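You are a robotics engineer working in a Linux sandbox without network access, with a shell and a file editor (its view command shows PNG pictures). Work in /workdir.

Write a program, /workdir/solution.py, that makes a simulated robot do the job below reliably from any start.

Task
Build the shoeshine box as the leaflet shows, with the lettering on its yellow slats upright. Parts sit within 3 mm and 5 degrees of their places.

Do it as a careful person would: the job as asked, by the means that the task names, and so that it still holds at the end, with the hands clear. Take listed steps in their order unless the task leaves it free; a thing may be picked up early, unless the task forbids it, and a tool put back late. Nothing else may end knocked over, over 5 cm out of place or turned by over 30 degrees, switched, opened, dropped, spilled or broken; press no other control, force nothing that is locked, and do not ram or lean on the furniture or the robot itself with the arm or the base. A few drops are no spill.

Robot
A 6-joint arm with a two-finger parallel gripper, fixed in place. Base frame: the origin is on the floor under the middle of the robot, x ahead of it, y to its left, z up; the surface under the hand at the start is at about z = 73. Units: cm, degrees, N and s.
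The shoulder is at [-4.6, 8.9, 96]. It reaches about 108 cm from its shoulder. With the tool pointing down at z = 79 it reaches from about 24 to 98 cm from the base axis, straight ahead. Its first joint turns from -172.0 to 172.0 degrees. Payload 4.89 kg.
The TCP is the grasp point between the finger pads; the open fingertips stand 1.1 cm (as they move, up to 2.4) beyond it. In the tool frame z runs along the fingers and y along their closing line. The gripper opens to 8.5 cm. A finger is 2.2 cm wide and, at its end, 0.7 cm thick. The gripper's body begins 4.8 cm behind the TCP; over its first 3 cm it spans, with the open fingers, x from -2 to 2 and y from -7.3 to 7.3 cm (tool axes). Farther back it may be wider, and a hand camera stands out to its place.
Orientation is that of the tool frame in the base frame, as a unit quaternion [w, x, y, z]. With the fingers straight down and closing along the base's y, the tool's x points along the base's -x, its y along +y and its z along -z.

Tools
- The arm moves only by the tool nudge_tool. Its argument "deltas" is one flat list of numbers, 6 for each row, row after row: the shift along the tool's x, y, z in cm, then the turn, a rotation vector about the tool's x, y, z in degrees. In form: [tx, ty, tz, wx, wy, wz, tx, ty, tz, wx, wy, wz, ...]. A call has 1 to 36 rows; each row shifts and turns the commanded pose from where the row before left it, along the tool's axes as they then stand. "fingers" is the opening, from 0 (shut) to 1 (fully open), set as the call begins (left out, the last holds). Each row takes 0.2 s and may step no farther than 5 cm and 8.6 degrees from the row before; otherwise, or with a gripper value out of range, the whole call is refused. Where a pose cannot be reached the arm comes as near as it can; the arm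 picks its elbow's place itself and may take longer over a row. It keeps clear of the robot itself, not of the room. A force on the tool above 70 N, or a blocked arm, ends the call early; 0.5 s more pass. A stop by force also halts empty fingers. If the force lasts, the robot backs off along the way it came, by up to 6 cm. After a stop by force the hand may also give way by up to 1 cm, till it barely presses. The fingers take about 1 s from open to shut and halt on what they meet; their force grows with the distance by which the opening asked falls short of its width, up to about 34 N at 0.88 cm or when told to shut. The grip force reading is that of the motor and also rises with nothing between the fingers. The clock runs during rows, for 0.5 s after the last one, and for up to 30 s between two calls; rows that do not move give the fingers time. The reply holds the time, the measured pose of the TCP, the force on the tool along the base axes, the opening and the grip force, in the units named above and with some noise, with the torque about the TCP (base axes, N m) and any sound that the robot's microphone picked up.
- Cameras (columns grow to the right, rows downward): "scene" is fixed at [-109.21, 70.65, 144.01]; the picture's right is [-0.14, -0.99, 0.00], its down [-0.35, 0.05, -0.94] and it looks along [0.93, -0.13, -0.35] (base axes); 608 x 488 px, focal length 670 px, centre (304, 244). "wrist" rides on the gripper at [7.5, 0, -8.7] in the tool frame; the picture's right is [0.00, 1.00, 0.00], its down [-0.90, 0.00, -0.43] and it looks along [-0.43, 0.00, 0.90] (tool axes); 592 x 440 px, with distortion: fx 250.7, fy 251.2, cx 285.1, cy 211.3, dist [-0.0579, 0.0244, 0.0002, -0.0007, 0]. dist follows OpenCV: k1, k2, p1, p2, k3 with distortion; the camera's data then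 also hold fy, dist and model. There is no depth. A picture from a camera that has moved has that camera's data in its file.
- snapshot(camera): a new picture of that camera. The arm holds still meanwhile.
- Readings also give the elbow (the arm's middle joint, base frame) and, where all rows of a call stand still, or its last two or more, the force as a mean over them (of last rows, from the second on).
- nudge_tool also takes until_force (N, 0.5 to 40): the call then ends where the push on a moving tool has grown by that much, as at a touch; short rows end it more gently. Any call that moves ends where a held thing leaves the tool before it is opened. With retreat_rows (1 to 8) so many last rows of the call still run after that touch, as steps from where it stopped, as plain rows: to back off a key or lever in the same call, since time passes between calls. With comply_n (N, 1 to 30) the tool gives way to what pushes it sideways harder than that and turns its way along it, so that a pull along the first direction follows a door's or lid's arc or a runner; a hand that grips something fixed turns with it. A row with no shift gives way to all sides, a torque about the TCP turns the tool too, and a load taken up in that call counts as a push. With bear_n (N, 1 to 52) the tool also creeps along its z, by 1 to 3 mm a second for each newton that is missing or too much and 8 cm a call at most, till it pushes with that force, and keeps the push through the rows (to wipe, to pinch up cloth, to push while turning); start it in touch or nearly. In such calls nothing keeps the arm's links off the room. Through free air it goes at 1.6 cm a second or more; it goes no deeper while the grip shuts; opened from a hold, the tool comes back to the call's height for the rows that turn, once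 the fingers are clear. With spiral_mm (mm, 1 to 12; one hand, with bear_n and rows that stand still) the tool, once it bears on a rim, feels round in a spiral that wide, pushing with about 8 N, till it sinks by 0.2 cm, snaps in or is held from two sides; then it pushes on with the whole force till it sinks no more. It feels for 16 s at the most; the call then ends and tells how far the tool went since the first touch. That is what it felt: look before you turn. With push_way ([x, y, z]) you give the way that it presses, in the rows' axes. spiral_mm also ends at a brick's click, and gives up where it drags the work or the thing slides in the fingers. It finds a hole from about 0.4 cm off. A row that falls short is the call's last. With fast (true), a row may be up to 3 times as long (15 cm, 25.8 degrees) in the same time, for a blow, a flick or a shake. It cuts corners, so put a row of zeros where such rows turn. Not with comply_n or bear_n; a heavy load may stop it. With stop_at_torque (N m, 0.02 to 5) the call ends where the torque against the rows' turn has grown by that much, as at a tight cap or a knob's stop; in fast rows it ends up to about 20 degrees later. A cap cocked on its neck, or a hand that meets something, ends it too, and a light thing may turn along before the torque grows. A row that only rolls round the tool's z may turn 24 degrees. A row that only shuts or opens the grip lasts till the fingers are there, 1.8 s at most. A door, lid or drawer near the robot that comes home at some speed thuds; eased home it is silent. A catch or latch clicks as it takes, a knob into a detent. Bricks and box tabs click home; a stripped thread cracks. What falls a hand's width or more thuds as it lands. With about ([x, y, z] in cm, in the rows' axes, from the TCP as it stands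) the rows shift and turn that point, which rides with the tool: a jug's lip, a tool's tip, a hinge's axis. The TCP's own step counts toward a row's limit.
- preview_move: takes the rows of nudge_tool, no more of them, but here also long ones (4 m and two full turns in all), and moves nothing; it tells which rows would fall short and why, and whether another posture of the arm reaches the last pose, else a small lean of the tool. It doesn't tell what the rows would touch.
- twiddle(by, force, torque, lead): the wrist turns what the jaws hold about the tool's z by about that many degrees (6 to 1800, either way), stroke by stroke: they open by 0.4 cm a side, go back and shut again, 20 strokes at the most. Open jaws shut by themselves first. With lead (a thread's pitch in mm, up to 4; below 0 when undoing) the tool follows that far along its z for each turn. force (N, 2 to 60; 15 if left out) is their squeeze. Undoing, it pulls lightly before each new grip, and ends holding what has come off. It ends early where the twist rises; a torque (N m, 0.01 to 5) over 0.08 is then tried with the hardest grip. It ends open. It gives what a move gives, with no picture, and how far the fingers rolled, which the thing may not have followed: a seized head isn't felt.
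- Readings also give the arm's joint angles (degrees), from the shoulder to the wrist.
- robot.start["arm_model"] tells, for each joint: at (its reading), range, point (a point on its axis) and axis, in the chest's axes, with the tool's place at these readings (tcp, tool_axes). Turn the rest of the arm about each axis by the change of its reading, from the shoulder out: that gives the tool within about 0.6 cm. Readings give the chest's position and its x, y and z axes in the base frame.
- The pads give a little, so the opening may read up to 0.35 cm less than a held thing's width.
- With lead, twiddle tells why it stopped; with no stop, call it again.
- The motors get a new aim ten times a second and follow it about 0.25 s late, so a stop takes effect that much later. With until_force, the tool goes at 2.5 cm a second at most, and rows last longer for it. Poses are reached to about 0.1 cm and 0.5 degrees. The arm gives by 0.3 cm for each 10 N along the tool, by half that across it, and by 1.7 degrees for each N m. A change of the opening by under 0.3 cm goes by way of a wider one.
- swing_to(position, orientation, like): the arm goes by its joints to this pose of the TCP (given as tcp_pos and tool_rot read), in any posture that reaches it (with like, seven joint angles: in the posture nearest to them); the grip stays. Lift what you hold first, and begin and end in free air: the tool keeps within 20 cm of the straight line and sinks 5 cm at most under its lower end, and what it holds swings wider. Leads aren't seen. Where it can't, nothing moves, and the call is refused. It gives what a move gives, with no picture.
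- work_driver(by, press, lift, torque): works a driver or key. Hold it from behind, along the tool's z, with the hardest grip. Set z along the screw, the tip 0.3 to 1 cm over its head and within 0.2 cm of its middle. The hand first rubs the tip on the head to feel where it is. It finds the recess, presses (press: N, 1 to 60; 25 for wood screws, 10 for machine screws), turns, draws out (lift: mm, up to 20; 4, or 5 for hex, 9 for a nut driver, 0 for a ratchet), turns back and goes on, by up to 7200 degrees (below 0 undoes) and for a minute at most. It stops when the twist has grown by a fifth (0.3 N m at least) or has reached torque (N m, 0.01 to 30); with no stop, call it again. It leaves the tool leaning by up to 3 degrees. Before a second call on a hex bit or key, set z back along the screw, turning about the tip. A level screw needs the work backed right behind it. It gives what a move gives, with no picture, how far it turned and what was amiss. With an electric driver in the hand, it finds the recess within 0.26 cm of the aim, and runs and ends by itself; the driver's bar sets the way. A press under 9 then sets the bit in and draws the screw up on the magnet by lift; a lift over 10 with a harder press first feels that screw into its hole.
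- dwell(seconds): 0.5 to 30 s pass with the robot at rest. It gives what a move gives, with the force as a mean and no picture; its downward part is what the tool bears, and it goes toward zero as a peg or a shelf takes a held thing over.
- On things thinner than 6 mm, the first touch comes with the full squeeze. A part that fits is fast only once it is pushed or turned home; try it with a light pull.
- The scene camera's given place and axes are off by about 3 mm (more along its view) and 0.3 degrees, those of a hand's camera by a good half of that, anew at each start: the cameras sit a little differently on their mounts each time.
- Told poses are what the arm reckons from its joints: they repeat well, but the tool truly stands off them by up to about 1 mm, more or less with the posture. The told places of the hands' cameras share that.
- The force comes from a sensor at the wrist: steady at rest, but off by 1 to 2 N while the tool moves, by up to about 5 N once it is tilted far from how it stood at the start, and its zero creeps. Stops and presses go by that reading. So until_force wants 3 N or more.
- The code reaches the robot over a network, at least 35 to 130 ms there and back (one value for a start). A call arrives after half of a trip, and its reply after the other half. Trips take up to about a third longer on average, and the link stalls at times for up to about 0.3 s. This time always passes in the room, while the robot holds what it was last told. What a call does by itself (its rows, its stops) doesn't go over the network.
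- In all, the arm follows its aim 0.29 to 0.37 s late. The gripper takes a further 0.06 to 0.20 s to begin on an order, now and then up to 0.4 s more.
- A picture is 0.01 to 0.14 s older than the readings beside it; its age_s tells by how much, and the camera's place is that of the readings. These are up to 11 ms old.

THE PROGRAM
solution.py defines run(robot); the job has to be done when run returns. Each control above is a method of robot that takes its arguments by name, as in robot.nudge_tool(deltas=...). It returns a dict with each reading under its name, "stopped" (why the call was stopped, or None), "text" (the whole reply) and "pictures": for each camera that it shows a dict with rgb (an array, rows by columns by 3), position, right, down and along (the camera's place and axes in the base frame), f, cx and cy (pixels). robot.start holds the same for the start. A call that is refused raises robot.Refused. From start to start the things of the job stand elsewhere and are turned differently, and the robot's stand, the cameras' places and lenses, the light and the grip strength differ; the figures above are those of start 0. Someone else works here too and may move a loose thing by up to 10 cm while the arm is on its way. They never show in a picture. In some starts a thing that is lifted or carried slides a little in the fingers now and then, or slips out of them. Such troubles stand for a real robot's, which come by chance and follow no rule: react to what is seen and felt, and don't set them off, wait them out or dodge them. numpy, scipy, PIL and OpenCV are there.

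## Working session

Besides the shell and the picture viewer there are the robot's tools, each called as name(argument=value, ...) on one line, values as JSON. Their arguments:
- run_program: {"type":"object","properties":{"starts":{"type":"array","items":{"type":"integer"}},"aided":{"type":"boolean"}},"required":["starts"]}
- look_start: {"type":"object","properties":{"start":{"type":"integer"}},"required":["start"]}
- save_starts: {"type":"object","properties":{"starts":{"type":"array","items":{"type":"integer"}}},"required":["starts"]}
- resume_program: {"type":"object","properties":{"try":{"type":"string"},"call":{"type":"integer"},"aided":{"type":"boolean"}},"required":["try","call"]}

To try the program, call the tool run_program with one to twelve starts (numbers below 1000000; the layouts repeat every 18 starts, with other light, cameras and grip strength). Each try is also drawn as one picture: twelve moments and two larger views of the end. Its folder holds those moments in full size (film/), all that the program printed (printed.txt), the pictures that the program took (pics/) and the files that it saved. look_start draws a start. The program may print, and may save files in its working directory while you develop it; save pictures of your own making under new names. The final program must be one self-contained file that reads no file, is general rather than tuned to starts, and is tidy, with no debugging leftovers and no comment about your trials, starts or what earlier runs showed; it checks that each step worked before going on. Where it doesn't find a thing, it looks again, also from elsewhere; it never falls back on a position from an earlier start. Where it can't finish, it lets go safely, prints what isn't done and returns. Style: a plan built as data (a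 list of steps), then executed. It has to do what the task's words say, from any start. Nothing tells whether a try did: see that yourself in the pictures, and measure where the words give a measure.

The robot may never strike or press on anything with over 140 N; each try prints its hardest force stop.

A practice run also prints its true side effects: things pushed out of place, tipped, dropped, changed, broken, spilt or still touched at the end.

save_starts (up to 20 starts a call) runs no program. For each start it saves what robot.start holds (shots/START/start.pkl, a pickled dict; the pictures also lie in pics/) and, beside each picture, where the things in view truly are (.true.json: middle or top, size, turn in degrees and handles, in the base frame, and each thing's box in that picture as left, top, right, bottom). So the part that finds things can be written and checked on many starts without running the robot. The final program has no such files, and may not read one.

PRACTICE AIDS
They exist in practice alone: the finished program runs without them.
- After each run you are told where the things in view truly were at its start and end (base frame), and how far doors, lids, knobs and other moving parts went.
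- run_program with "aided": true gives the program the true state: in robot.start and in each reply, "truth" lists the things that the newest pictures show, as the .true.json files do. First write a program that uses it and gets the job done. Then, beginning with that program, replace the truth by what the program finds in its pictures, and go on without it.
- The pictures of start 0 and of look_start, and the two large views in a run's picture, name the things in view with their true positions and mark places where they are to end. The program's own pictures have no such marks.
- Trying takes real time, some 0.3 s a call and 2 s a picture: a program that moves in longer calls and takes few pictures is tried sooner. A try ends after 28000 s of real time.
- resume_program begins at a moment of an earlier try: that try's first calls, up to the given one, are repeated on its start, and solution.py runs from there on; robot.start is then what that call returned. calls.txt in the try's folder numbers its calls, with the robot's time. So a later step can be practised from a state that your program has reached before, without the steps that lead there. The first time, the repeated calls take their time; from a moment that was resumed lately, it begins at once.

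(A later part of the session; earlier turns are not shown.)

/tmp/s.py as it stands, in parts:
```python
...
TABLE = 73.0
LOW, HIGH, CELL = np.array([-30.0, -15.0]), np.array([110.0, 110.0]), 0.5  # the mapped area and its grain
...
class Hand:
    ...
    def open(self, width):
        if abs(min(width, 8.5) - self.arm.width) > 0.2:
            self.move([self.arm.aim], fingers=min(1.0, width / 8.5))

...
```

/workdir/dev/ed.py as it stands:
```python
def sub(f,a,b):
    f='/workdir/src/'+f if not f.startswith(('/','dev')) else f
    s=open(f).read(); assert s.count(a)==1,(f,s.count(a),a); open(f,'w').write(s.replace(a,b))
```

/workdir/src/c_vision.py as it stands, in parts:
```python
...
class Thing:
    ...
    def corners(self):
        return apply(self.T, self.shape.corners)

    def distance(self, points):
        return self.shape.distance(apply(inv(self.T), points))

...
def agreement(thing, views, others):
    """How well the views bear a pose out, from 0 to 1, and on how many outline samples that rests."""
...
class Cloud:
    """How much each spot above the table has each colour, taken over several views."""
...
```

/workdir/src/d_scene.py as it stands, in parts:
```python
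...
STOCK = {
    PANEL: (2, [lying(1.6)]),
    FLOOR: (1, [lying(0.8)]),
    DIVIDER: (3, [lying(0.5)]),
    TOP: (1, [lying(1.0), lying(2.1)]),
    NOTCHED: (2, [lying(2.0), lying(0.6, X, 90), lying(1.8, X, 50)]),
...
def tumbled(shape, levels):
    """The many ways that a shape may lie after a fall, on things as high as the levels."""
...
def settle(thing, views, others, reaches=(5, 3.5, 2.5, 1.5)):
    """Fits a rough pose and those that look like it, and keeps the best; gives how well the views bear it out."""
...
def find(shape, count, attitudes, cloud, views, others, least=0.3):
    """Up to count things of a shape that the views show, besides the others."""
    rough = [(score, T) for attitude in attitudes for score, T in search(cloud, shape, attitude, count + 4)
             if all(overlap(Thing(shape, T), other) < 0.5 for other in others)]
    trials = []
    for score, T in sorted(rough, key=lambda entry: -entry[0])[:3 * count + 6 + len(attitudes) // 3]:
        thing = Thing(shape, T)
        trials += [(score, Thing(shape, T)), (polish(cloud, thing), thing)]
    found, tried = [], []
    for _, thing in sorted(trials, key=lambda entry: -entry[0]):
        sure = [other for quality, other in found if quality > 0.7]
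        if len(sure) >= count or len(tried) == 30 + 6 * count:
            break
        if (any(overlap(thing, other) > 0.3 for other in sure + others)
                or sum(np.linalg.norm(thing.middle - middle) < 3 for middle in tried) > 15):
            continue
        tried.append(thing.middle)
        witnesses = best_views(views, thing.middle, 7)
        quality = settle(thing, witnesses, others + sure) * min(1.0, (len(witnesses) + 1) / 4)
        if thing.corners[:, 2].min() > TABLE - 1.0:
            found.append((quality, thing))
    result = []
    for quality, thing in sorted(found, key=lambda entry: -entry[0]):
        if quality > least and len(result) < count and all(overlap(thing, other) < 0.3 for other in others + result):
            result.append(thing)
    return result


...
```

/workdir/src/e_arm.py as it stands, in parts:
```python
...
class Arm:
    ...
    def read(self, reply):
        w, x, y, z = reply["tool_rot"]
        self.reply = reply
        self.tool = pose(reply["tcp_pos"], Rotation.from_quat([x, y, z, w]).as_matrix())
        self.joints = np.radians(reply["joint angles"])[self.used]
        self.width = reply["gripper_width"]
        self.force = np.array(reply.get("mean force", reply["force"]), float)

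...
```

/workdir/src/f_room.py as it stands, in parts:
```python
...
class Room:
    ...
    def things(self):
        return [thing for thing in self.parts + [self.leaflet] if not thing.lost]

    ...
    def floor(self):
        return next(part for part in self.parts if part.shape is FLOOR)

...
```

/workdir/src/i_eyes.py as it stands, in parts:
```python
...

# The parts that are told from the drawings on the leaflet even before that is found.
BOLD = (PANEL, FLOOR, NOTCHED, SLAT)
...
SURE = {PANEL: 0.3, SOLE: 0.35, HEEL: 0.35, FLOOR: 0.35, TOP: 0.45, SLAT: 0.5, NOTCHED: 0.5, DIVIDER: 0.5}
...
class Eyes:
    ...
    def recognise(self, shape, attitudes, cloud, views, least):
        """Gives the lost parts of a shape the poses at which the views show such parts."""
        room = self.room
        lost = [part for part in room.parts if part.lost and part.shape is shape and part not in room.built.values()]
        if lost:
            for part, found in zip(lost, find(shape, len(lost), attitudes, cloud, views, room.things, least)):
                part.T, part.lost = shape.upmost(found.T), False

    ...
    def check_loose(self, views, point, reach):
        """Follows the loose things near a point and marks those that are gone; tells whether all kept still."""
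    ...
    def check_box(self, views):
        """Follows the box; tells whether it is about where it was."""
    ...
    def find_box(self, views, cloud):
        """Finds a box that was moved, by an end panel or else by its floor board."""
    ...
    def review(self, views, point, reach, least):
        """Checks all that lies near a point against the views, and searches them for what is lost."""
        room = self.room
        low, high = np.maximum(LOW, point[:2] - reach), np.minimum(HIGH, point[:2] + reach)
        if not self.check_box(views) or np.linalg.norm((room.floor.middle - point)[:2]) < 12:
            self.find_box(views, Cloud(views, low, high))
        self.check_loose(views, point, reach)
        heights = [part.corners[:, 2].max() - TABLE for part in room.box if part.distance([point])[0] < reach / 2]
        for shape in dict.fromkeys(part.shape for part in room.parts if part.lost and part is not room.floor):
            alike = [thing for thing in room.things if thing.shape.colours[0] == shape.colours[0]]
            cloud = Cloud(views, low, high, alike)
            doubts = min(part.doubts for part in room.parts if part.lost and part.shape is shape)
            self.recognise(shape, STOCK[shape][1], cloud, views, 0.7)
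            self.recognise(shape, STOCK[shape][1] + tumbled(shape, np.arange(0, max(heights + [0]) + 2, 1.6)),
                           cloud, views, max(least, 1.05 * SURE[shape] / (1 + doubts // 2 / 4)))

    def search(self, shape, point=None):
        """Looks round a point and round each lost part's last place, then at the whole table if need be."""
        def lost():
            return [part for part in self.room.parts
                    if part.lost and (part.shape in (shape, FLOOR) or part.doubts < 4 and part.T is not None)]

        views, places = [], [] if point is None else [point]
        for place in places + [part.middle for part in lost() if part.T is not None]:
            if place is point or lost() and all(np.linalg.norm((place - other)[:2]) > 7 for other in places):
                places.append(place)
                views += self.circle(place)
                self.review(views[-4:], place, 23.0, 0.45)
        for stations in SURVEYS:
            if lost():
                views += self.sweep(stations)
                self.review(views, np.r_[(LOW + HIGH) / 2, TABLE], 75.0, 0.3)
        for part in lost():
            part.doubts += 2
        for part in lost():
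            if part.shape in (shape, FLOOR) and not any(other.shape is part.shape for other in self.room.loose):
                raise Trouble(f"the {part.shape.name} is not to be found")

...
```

```bash
cd /workdir && python - <<'EOF'
exec(open('dev/ed.py').read())
sub('i_eyes.py','''        """Checks all that lies near a point against the views, and searches them for what is lost."""
        room = self.room
        low, high = np.maximum(LOW, point[:2] - reach), np.minimum(HIGH, point[:2] + reach)
        if not self.check_box(views) or np.linalg.norm((room.floor.middle - point)[:2]) < 12:
            self.find_box(views, Cloud(views, low, high))
        self.check_loose(views, point, reach)
        heights = [part.corners[:, 2].max() - TABLE for part in room.box if part.distance([point])[0] < reach / 2]
        for shape in dict.fromkeys(part.shape for part in room.parts if part.lost and part is not room.floor):
            alike = [thing for thing in room.things if thing.shape.colours[0] == shape.colours[0]]
            cloud = Cloud(views, low, high, alike)
            doubts = min(part.doubts for part in room.parts if part.lost and part.shape is shape)
            self.recognise(shape, STOCK[shape][1], cloud, views, 0.7)
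            self.recognise(shape, STOCK[shape][1] + tumbled(shape, np.arange(0, max(heights + [0]) + 2, 1.6)),
                           cloud, views, max(least, 1.05 * SURE[shape] / (1 + doubts // 2 / 4)))
''','''        """Checks all that lies near a point against the views, and searches them for what is lost:
        first in the open, then on and among the other things."""
        def cloud(span, without):
            return Cloud(views, np.maximum(LOW, point[:2] - span), np.minimum(HIGH, point[:2] + span), without)

        room = self.room
        if not self.check_box(views) or np.linalg.norm((room.floor.middle - point)[:2]) < 12:
            self.find_box(views, cloud(reach, []))
        self.check_loose(views, point, reach)
        heights = [part.corners[:, 2].max() - TABLE for part in room.box if part.distance([point])[0] < NEARBY / 2]
        for shape in dict.fromkeys(part.shape for part in room.parts if part.lost and part is not room.floor):
            doubts = min(part.doubts for part in room.parts if part.lost and part.shape is shape)
            bar, usual = max(least, 1.05 * SURE[shape] / (1 + doubts // 2 / 4)), STOCK[shape][1]
            in_the_open = cloud(reach, room.things)
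            among = cloud(NEARBY, [thing for thing in room.things if thing.shape.colours[0] == shape.colours[0]])
            for attitudes, where, needed in (
                    (usual, in_the_open, 0.7), (usual + tumbled(shape, (0, 1.6)), in_the_open, 0.62),
                    (usual + tumbled(shape, np.arange(0, max(heights + [0]) + 2, 1.6)), among, max(bar, 0.5)),
                    (usual + tumbled(shape, (0, 1.6)), in_the_open, bar), (usual, among, bar)):
                self.recognise(shape, attitudes, where, views, needed)
''')
sub('i_eyes.py','self.review(views[-4:], place, 23.0, 0.45)','self.review(views[-4:], place, NEARBY, 0.45)')
sub('i_eyes.py','self.review(views, np.r_[(LOW + HIGH) / 2, TABLE], 75.0, 0.3)','self.review(views, self.room.floor.middle, 100.0, 0.3)')
sub('i_eyes.py','''# The parts that are told from''','''NEARBY = 23.0  # how far round a point the views of it are searched

# The parts that are told from''')
sub('d_scene.py','''        quality = settle(thing, witnesses, others + sure) * min(1.0, (len(witnesses) + 1) / 4)
''','''        quality = settle(thing, witnesses, others + sure) * min(1.0, (len(witnesses) + 1) / 4)
        quality *= min(1.0, agreement(thing, witnesses, others + sure)[1] / (0.3 * len(shape.edge)))
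''')
EOF
R=$(grep -l "slipped out" runs/01[789]_*/log.txt runs/02[01]_*/log.txt | cut -d/ -f2); A=$(echo "$R" | awk 'NR%2'); B=$(echo "$R" | awk 'NR%2==0'); (timeout 570 python dev/rs.py $A > /tmp/rsA1.txt 2>&1 &) ; timeout 560 python dev/rs.py $B > /tmp/rsB1.txt 2>&1; sleep 10; cat /tmp/rsA1.txt /tmp/rsB1.txt | cut -c1-170
```

```text
017_start54 547 top board => [20.3 73.3 75.1] tilt 0 q 0.86 1s
017_start59 569  top board [55.8, 45.1, 89.4] -126.0 3  => [55.9 45.1 89.4] tilt 3 q 0.85 72s
017_start59 592  top board [55.8, 45.4, 88.8] -126.0 0  => [55.9 45.4 88.8] tilt 0 q 0.85 55s
017_start65 274  divider [65.9, 23.7, 75.8] -135.0 95  => [65.8 23.7 75.7] tilt 96 q 0.88 8s
018_start55 41  end panel [-21.4, -61.4, 1.0] 32.0 90  => LOST 14s
018_start57 41  end panel [51.0, 40.5, 75.4] -94.0 86  => [50.9 40.6 75.3] tilt 86 q 0.72 14s
018_start57 136  end panel [69.1, 21.6, 75.0] 135.0 103  => [69.1 21.6 74.9] tilt 103 q 0.79 15s
018_start59 41  end panel [55.4, 36.4, 75.6] -13.0 90  => [55.4 36.4 75.5] tilt 90 q 0.74 25s
018_start59 137  end panel [47.7, -6.5, 7.4] -27.0 90  => LOST 14s
019_start55 276  divider [40.2, 45.9, 81.8] -14.0 29  => [40.2 45.9 81.8] tilt 29 q 0.78 61s
019_start55 330  divider [62.2, 34.6, 77.6] -45.0 0  => [62.1 34.5 77.6] tilt 0 q 0.81 1s
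019_start55 395  divider [58.7, 44.3, 75.0] -45.0 91  => [58.7 44.3 75. ] tilt 91 q 0.84 8s
019_start58 255  divider [39.9, 39.6, 80.7] -162.0 76  => [39.9 39.6 80.9] tilt 75 q 0.54 44s
019_start65 258  divider [43.0, 29.7, 82.3] -170.0 62  => [42.9 29.7 82.3] tilt 62 q 0.85 54s
020_start70 251 divider => [65.6 37.7 77.6] tilt 0 q 0.67 14s
020_start70 376 top board => [ 8.  79.1 74.6] tilt 6 q 0.74 1s
020_start72 130 end panel => [65.9 18.6 81.3] tilt 0 q 0.63 17s
021_start82 177 notched slat => [19.8 55.7 75.1] tilt 90 q 0.78 1s
021_start82 203 notched slat => [29.3 49.3 74.4] tilt 93 q 0.86 1s
021_start85 179 notched slat => [12.8 60.  75.3] tilt 1 q 0.84 1s
021_start91 501 sole tread => [26.6 79.  75.2] tilt 155 q 0.73 9s
017_start55 209 notched slat => [ 9.5 65.8 75.3] tilt 0 q 0.81 1s
017_start60 535  sole tread [44.5, 70.7, 74.2] -33.0 23  => [44.5 70.8 74.3] tilt 24 q 0.75 1s
018_start54 41  end panel [19.8, 18.0, 4.4] 43.0 115  => LOST 15s
018_start56 40  end panel [48.3, 40.6, 75.6] -116.0 90  => [48.4 40.6 75.5] tilt 90 q 0.68 25s
018_start56 106  end panel [37.5, 40.4, 75.6] -63.0 90  => [37.6 40.3 75.5] tilt 90 q 0.72 78s
018_start58 42  end panel [35.8, 15.2, 75.0] -45.0 90  => [36.  15.2 74.9] tilt 90 q 0.64 19s
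019_start46 253  divider [42.6, 34.6, 82.3] -163.0 65  => [42.5 34.6 82.2] tilt 65 q 0.88 52s
019_start56 256  divider [76.4, 46.1, 78.0] -100.0 79  => [76.5 46.1 78. ] tilt 79 q 0.82 9s
019_start56 465 divider => [39.3 46.7 79.9] tilt 8 q 0.63 49s
019_start64 259  divider [46.7, 39.8, 78.3] 115.0 82  => [46.7 39.9 78.3] tilt 82 q 0.79 46s
019_start64 307  divider [46.4, 39.0, 78.4] 140.0 78  => [46.4 39.1 78.4] tilt 78 q 0.83 47s
019_start64 1280 divider => [72.7 24.2 77.6] tilt 0 q 0.78 1s
020_start68 291  divider [62.6, 46.7, 74.1] 45.0 102  => [62.6 46.7 74.2] tilt 101 q 0.82 9s
020_start71 508  sole tread [19.9, 69.7, 74.2] -59.0 23  => [19.8 69.8 74.2] tilt 23 q 0.74 1s
020_start71 535  sole tread [19.0, 69.5, 74.2] -48.0 23  => [18.9 69.5 74.2] tilt 23 q 0.77 1s
020_start81 438  heel tread [33.4, 91.5, 74.5] 178.0 25  => [33.4 91.5 74.5] tilt 27 q 0.73 1s
021_start84 196 yellow slat => [31.8 55.3 74.7] tilt 0 q 0.84 1s
021_start84 471 heel tread => [33.8 79.9 74.8] tilt 169 q 0.74 38s
021_start89 313 divider => [58.1 30.5 77.6] tilt 0 q 0.77 1s
021_start93 38 sole tread => [53.5 70.9 74.1] tilt 24 q 0.54 28s
021_start93 545 sole tread => [53.8 71.  74.2] tilt 25 q 0.51 25s
021_start93 567 sole tread => [55.1 72.7 74.1] tilt 23 q 0.69 13s
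021_start93 592 sole tread => [55.3 73.4 74.1] tilt 4 q 0.59 24s
```

```bash
cd /workdir && ls && ls old runs | head -80 && wc -l src/*.py && mkdir -p old/src_022 && cp src/*.py old/src_022/
```

```text
data
dev
old
pics
runs
shots
solution.py
src
start0
v
old:
debug_012.py
src_012
src_014
src_017
src_019
src_020
src_021

runs:
002_start4
003_start4
004_start4
005_start4
006_start18
006_start19
006_start20
006_start21
006_start23
006_start4
007_start24
007_start25
007_start26
007_start27
007_start28
007_start29
007_start30
007_start31
007_start32
007_start33
007_start34
007_start35
008_start4
009_start4
010_start19
010_start23
010_start28
010_start4
011_start28
012_start19
012_start20
012_start23
012_start28
012_start29
012_start4
013_start19
014_start18
014_start20
014_start21
014_start25
014_start28
014_start30
015_start36
015_start37
015_start38
015_start39
015_start40
015_start41
015_start42
015_start43
016_start46
016_start47
016_start49
016_start50
017_start54
017_start55
017_start56
017_start57
017_start58
017_start59
017_start60
017_start61
017_start62
017_start63
017_start64
017_start65
018_start54
018_start55
018_start56
018_start57
   100 src/a_base.py
   202 src/b_shapes.py
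   400 src/c_vision.py
   182 src/d_scene.py
   141 src/e_arm.py
   271 src/f_room.py
   374 src/g_plan.py
   105 src/h_hand.py
   273 src/i_eyes.py
   265 src/j_work.py
  2313 total
```

```bash
cd /workdir && cat src/a_base.py src/b_shapes.py
```

```text
"""Builds the shoeshine box of the leaflet. Lengths are in cm, poses are 4 x 4 matrices."""
import copy
import functools
import itertools
from dataclasses import dataclass, replace

import cv2
import numpy as np
from numpy.linalg import inv
from scipy import ndimage
from scipy.spatial import ConvexHull
from scipy.spatial.transform import Rotation

TABLE = 73.0
LOW, HIGH, CELL = np.array([-30.0, -15.0]), np.array([110.0, 110.0]), 0.5  # the mapped area and its grain
X, Y, Z = np.eye(3)


class Trouble(Exception):
    """An action did not work out."""


def note(*words):
    print(*words, flush=True)


# ---------------------------------------------------------------- poses

def pose(position=(0, 0, 0), rotation=None):
    T = np.eye(4)
    T[:3, 3] = position
    if rotation is not None:
        T[:3, :3] = rotation
    return T


def matrix(rotvec):
    return cv2.Rodrigues(np.array(rotvec, float))[0]


def rotvec(R):
    return Rotation.from_matrix(R[:3, :3]).as_rotvec()


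def shift(x=0.0, y=0.0, z=0.0):
    return pose((x, y, z))


def turn(axis, degrees):
    return pose(rotation=matrix(np.asarray(axis) * np.radians(degrees)))


def apply(T, points):
    return np.asarray(points) @ T[:3, :3].T + T[:3, 3]


def raised(T, height):
    return shift(z=height) @ T


def unit(v):
    return v / (np.linalg.norm(v, axis=-1, keepdims=True) + 1e-12)


def wrap(degrees):
    return (degrees + 180.0) % 360.0 - 180.0


def heading(v):
    return float(np.degrees(np.arctan2(v[1], v[0])))


def gap(A, B):
    """Distance and angle between two poses."""
    return np.linalg.norm(A[:3, 3] - B[:3, 3]), np.degrees(np.linalg.norm(rotvec(inv(A) @ B)))


def lean_and_yaw(R):
    """Splits a rotation into a lean (rotation vector) that follows a turn about the vertical."""
    axis = np.cross(Z, R[:3, 2])
    lean = unit(axis) * np.arctan2(np.linalg.norm(axis), R[2, 2])
    return lean, heading(matrix(-lean) @ R[:3, 0])


def tilt(T):
    """Angle between a pose's z axis and the vertical, either way up."""
    return float(np.degrees(np.arccos(min(1.0, abs(T[2, 2])))))


def slant(tool):
    """How far the fingers point away from straight down."""
    return float(np.degrees(np.arccos(np.clip(-tool[2, 2], -1, 1))))


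DOWN = turn(Y, 180)


def hand_pose(position, yaw, lean=(0, 0, 0)):
    """Fingers down, with the hand camera looking toward the heading yaw."""
    return pose(position, matrix(lean)) @ turn(Z, yaw) @ DOWN


# ---------------------------------------------------------------- shapes

class Shape:
    """A union of convex solids, each given as (corners, colour), sampled along its edges and faces."""

    def __init__(self, name, solids, circles=(), flips=(), spacing=0.4):
        self.name = name
        self.flips = [np.eye(4)] + [turn(axis, 180) for axis in flips]
        self.hulls = [ConvexHull(np.array(corners, float)) for corners, _ in solids]
        self.colours = [colour for _, colour in solids]
        self.solids = [hull.points[hull.vertices] for hull in self.hulls]
        planes = [np.unique(hull.equations.round(5), axis=0) for hull in self.hulls]
        most = max(map(len, planes))
        self.planes = np.array([np.resize(p, (most, 4)) for p in planes], np.float32)
        self.corners = np.vstack(self.solids)
        self.middle, self.half = (self.corners.min(0) + self.corners.max(0)) / 2, np.ptp(self.corners, axis=0) / 2
        self.radius = np.linalg.norm(self.corners - self.middle, axis=1).max()
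        self.sample_edges(circles, spacing)
        self.sample_faces(1.5 * spacing)
        points = np.vstack([self.corners, self.edge, self.skin[::3]])
        self.probes = points[np.unique(np.floor(points / (1.3 * spacing)), axis=0, return_index=True)[1]]
        self.probes = np.unique(np.vstack([self.corners, self.probes]), axis=0)

    def distance(self, points):
        """How far points lie outside the shape; below zero inside."""
        points = np.asarray(points, np.float32)
        return (self.planes[..., :3] @ points.T + self.planes[..., 3:]).max(1).min(0)

    def upmost(self, T):
        """Of the poses that look the same as this one, the one that is most nearly upright."""
        return max((T @ flip for flip in self.flips), key=lambda T: round(T[2, 2], 1))

    def nearest(self, points, limit):
        """The least distance of any of the points, up to a limit."""
        points = points[(np.abs(points - self.middle) < self.half + limit).all(1)]
        return min(limit, self.distance(points).min()) if len(points) else limit

    def hit(self, origin, rays):
        """For each ray, the multiple of its length at which it enters the shape."""
        result = np.full(len(rays), np.inf)
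        near = np.linalg.norm(np.cross(unit(rays), self.middle - origin), axis=1) < self.radius
        if near.any():
            rate = self.planes[..., :3] @ rays[near].T.astype(np.float32)
            rate[np.abs(rate) < 1e-7] = 1e-7
            t = -(self.planes[..., :3] @ origin.astype(np.float32) + self.planes[..., 3])[..., None] / rate
            enter, leave = np.where(rate < 0, t, -np.inf).max(1), np.where(rate > 0, t, np.inf).min(1)
            result[near] = np.where((enter < leave) & (enter > 0), enter, np.inf).min(0)
        return result

    def sample_edges(self, circles, spacing):
        rows = []
        for hull, colour in zip(self.hulls, self.colours):
            for i, face in enumerate(hull.simplices):
                for k, j in enumerate(hull.neighbors[i]):
                    n1, n2 = hull.equations[i, :3], hull.equations[j, :3]
                    if i < j and n1 @ n2 < 0.999:
                        a, b = hull.points[np.delete(face, k)]
                        count = int(round(np.linalg.norm(b - a) / spacing))
                        rows += [[*a + (b - a) * (s + 0.5) / count, *unit(b - a), *n1, *n2, colour]
                                 for s in range(count)]
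        rows = np.array(rows)
        point, n1, n2 = rows[:, :3], rows[:, 6:9], rows[:, 9:12]
        bare = [self.distance(point + 0.03 * a - 0.01 * unit(b - a * (a * b).sum(1)[:, None])) > 0
                for a, b in ((n1, n2), (n2, n1))]
        rows = [*rows[bare[0] & bare[1]]]
        for centre, radius, up in circles:
            for angle in np.arange(12) * np.pi / 6:
                out = np.array([np.cos(angle), np.sin(angle), 0])
                rows.append([*centre + radius * out, *np.cross(Z, out), *up * Z, *-out, self.colours[0]])
        rows = np.array(rows)
        self.edge, self.edge_way = rows[:, :3], rows[:, 3:6]
        self.edge_normals, self.edge_colour = rows[:, 6:12].reshape(-1, 2, 3), rows[:, 12].astype(int)

    def sample_faces(self, spacing):
        rows, rng = [], np.random.default_rng(0)
        for hull, colour in zip(self.hulls, self.colours):
            for face, plane in zip(hull.simplices, hull.equations):
                a, b, c = hull.points[face]
                count = np.linalg.norm(np.cross(b - a, c - a)) / 2 / spacing ** 2
                rows += [[*p, *plane[:3], colour]
                         for p in rng.dirichlet([1, 1, 1], int(count + rng.random())) @ [a, b, c]]
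        rows = np.array(rows)
        rows = rng.permutation(rows[self.distance(rows[:, :3] + 0.03 * rows[:, 3:6]) > 0])
        self.skin, self.skin_normal, self.skin_colour = rows[:, :3], rows[:, 3:6], rows[:, 6].astype(int)


def block(xs, ys, zs):
    return np.array(list(itertools.product(xs, ys, zs)), float)


def both(half):
    return -half, half


def either(*values):
    return tuple(sign * value for value in values for sign in (1, -1)[:1 + bool(value)])


def mirrored(outline):
    return list(outline) + [(a, -b) for a, b in outline]


def slab(outline, zs):
    return [(x, y, z) for x, y in outline for z in zs]


def bevelled(xs, ys, root, tip, bevel=0.13, length=0.2):
    """A block that narrows at its tip."""
    inset = np.array([bevel, -bevel])
    neck = tip - np.sign(tip - root) * length
    return np.vstack([block(xs, ys, (root, neck)), block(xs + inset, ys + inset, [tip])])


def slotted_board(half_x, half_y, half_z, half_slot):
    zs = both(half_z)
    solids = [block(both(SLOT_X - 0.65), both(half_slot), zs)]
    for s in (-1, 1):
        solids.append(block(both(half_x), (s * half_slot, s * half_y), zs))
        solids.append(block((s * (SLOT_X + 0.65), s * half_x), both(half_slot), zs))
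    return [(solid, BROWN) for solid in solids]


def end_panel():
    gable = [(x, s * y, z) for x in both(0.6) for s in (-1, 1) for y, z in ((7.4, 0), (7.4, 7.5), (2.8, 13.5))]
    ribs = [bevelled((0.6, 1.4), (y - 0.45, y + 0.45), 0, 7.3) for y in (-6.95, -5.15, 5.15, 6.95)]
    tenons = [bevelled(both(0.6), both(3.0), 0, -1.3), bevelled(both(0.6), both(1.5), 13.5, 14.8, 0.18, 0.28)]
    return [(gable, BLUE)] + [(solid, TAN) for solid in tenons + ribs]


def notched_slat():
    teeth = [(-10.35, -5.35), (-4.65, -0.35), (0.35, 4.65), (5.35, 10.35)]
    bar = bevelled(both(10.35), both(0.4), 0.55, -1.75)
    return [(bar, RED)] + [(bevelled(xs, both(0.4), 0.55, 1.75), RED) for xs in teeth]


def tread(outline, height, pegs):
    outline = np.array(mirrored(outline))
    rubber = outline * (1 - 0.24 / outline.max(0))
    ring = [(np.cos(a), np.sin(a)) for a in np.arange(8) * np.pi / 4]
    peg = np.array(slab(0.4 * np.array(ring), (0, -0.85)) + slab(0.27 * np.array(ring), [-1.1]))
    solids = [(slab(outline, (0, height)), TAN), (slab(rubber, (height, height + 0.3)), DARK)]
    return solids + [(peg + x * X, TAN) for x in pegs]


BLUE, RED, YELLOW, BROWN, TAN, PAPER, DARK = range(7)
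SLOT_X, GROOVE_Y, NOTCH_X, HOLES_X = 11.0, 6.05, 5.0, (4.0, 7.6)

FLOOR = Shape("floor board", slotted_board(13.5, 8.2, 0.8, 3.05), flips=(Z,))
PANEL = Shape("end panel", end_panel())
SLAT = Shape("yellow slat", [(bevelled(both(10.35), both(0.4), 1.75, -1.75), YELLOW)], flips=(Z,))
NOTCHED = Shape("notched slat", notched_slat(), flips=(Z,))
DIVIDER = Shape("divider", [(bevelled(both(0.3), both(5.4), 5.85, 0, 0.1, 0.15), TAN),
                            (block(both(0.3), both(6.9), (5.85, 8.2)), TAN)], flips=(Z,))
TOP = Shape("top board", slotted_board(12.8, 2.8, 0.7, 1.55), flips=(X, Y, Z),
            circles=[(np.array([s * x, 0, 0.7 * up]), 0.45, up) for x in HOLES_X for s in (-1, 1) for up in (-1, 1)])
SOLE = Shape("sole tread", tread([(-5.35, 1.9), (-5.05, 2.25), (-0.35, 2.85), (3.6, 2.25), (4.5, 1.85),
                                  (5.15, 1.1), (5.35, 0.4)], 1.0, (-2.6, 1.0)), spacing=0.25)
HEEL = Shape("heel tread", tread([(-3.7, 1.3), (-3.5, 1.95), (-3.0, 2.4), (-2.3, 2.55), (3.35, 2.35),
                                  (3.7, 2.0)], 1.6, (-0.9, 2.7)), spacing=0.25)
LEAFLET = Shape("leaflet", [([(x, y, z) for x in both(21.0) for y, z in ((0, 0), (12.3, 26.5), (19.3, 0))], PAPER)],
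                spacing=1.2)
LETTERING = ("  ######  ###  ###   ######  ######       ######  ###  ###  ##  ###  ###  ###### ",
             " ###  ##  ###  ###  ###  ##  ###         ###  ##  ###  ###  ##  #### ###  ###    ",
             "  ###     ########  ##   ##  ###          ####    ########  ##  ########  ###    ",
             "    ###   ########  ##   ##  #####          ####  ########  ##  ########  #####  ",
             "     #### ###  ###  ##   ##  ###              ### ###  ###  ##  ########  ###    ",
             " ###  ### ###  ###  ###  ##  ###         ###  ### ###  ###  ##  ### ####  ###    ",
             "  ######  ###  ###   #####   ######       ######  ###  ###  ##  ###  ###  ###### ")


def fingertip(width):
    """How far the fingertips stand beyond the TCP at this opening."""
    return -3.27 + np.sqrt(5.715 ** 2 - (width / 2 - 0.48) ** 2)


def hand_shape(width):
    """The gripper at an opening, with its camera, in the tool frame."""
    return hand_at(round(min(max(float(width), 0.0), 8.5), 1))


@functools.cache
def hand_at(width):
    def link(half_x, *joints):
        return [(x, y + 0.6 * dy, z + 0.6 * dz) for x in both(half_x) for y, z in joints
                for dy, dz in ((1, 0), (0.7, 0.7), (0, 1), (-0.7, 0.7), (-1, 0), (0, -1), (0.7, -0.7))]

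    tip, w = fingertip(width), width / 2
    elbow = 5.6 + 0.9 * np.sqrt(width / 8.5), -6.3 - 2.3 * width / 8.5
    finger = [block(both(1.1), (w, w + 0.65), (tip - 3.75, tip)),
              block(both(0.8), (w + 0.6, w + 1.3), (tip - 4.0, tip - 0.65)),
              link(1.35, (w + 0.75, tip - 4.3), (w + 2.4, tip - 4.9)),
              link(1.95, (w + 0.75, tip - 4.9), (1.27, -7.5)),
              link(1.35, (w + 2.4, tip - 4.9), elbow, (3.5, -9.5))]
    ring = [(3.8 * np.cos(a), 3.8 * np.sin(a)) for a in np.arange(12) * np.pi / 6]
    solids = [np.multiply(solid, (1, s, 1)) for s in both(1) for solid in finger]
    solids += [np.vstack([block(both(1.5), both(2.2), [-4.85]), block(both(1.5), both(4.2), (-8.2, -10.2))]),
               slab(ring, (-10.2, -19.0)), block((-5.5, -3.3), both(1.3), (-12.0, -8.2)),
               [(x, y, z) for y in both(1.3) for x, z in ((6.35, -9.4), (8.75, -8.3), (9.75, -10.5), (7.4, -11.6))],
               [(x, y, z) for y in both(0.6) for x, z in ((3.7, -12.6), (3.7, -11.6), (6.8, -10.3), (7.2, -11.1))]]
    return Shape("hand", [(solid, DARK) for solid in solids], spacing=0.8)
```

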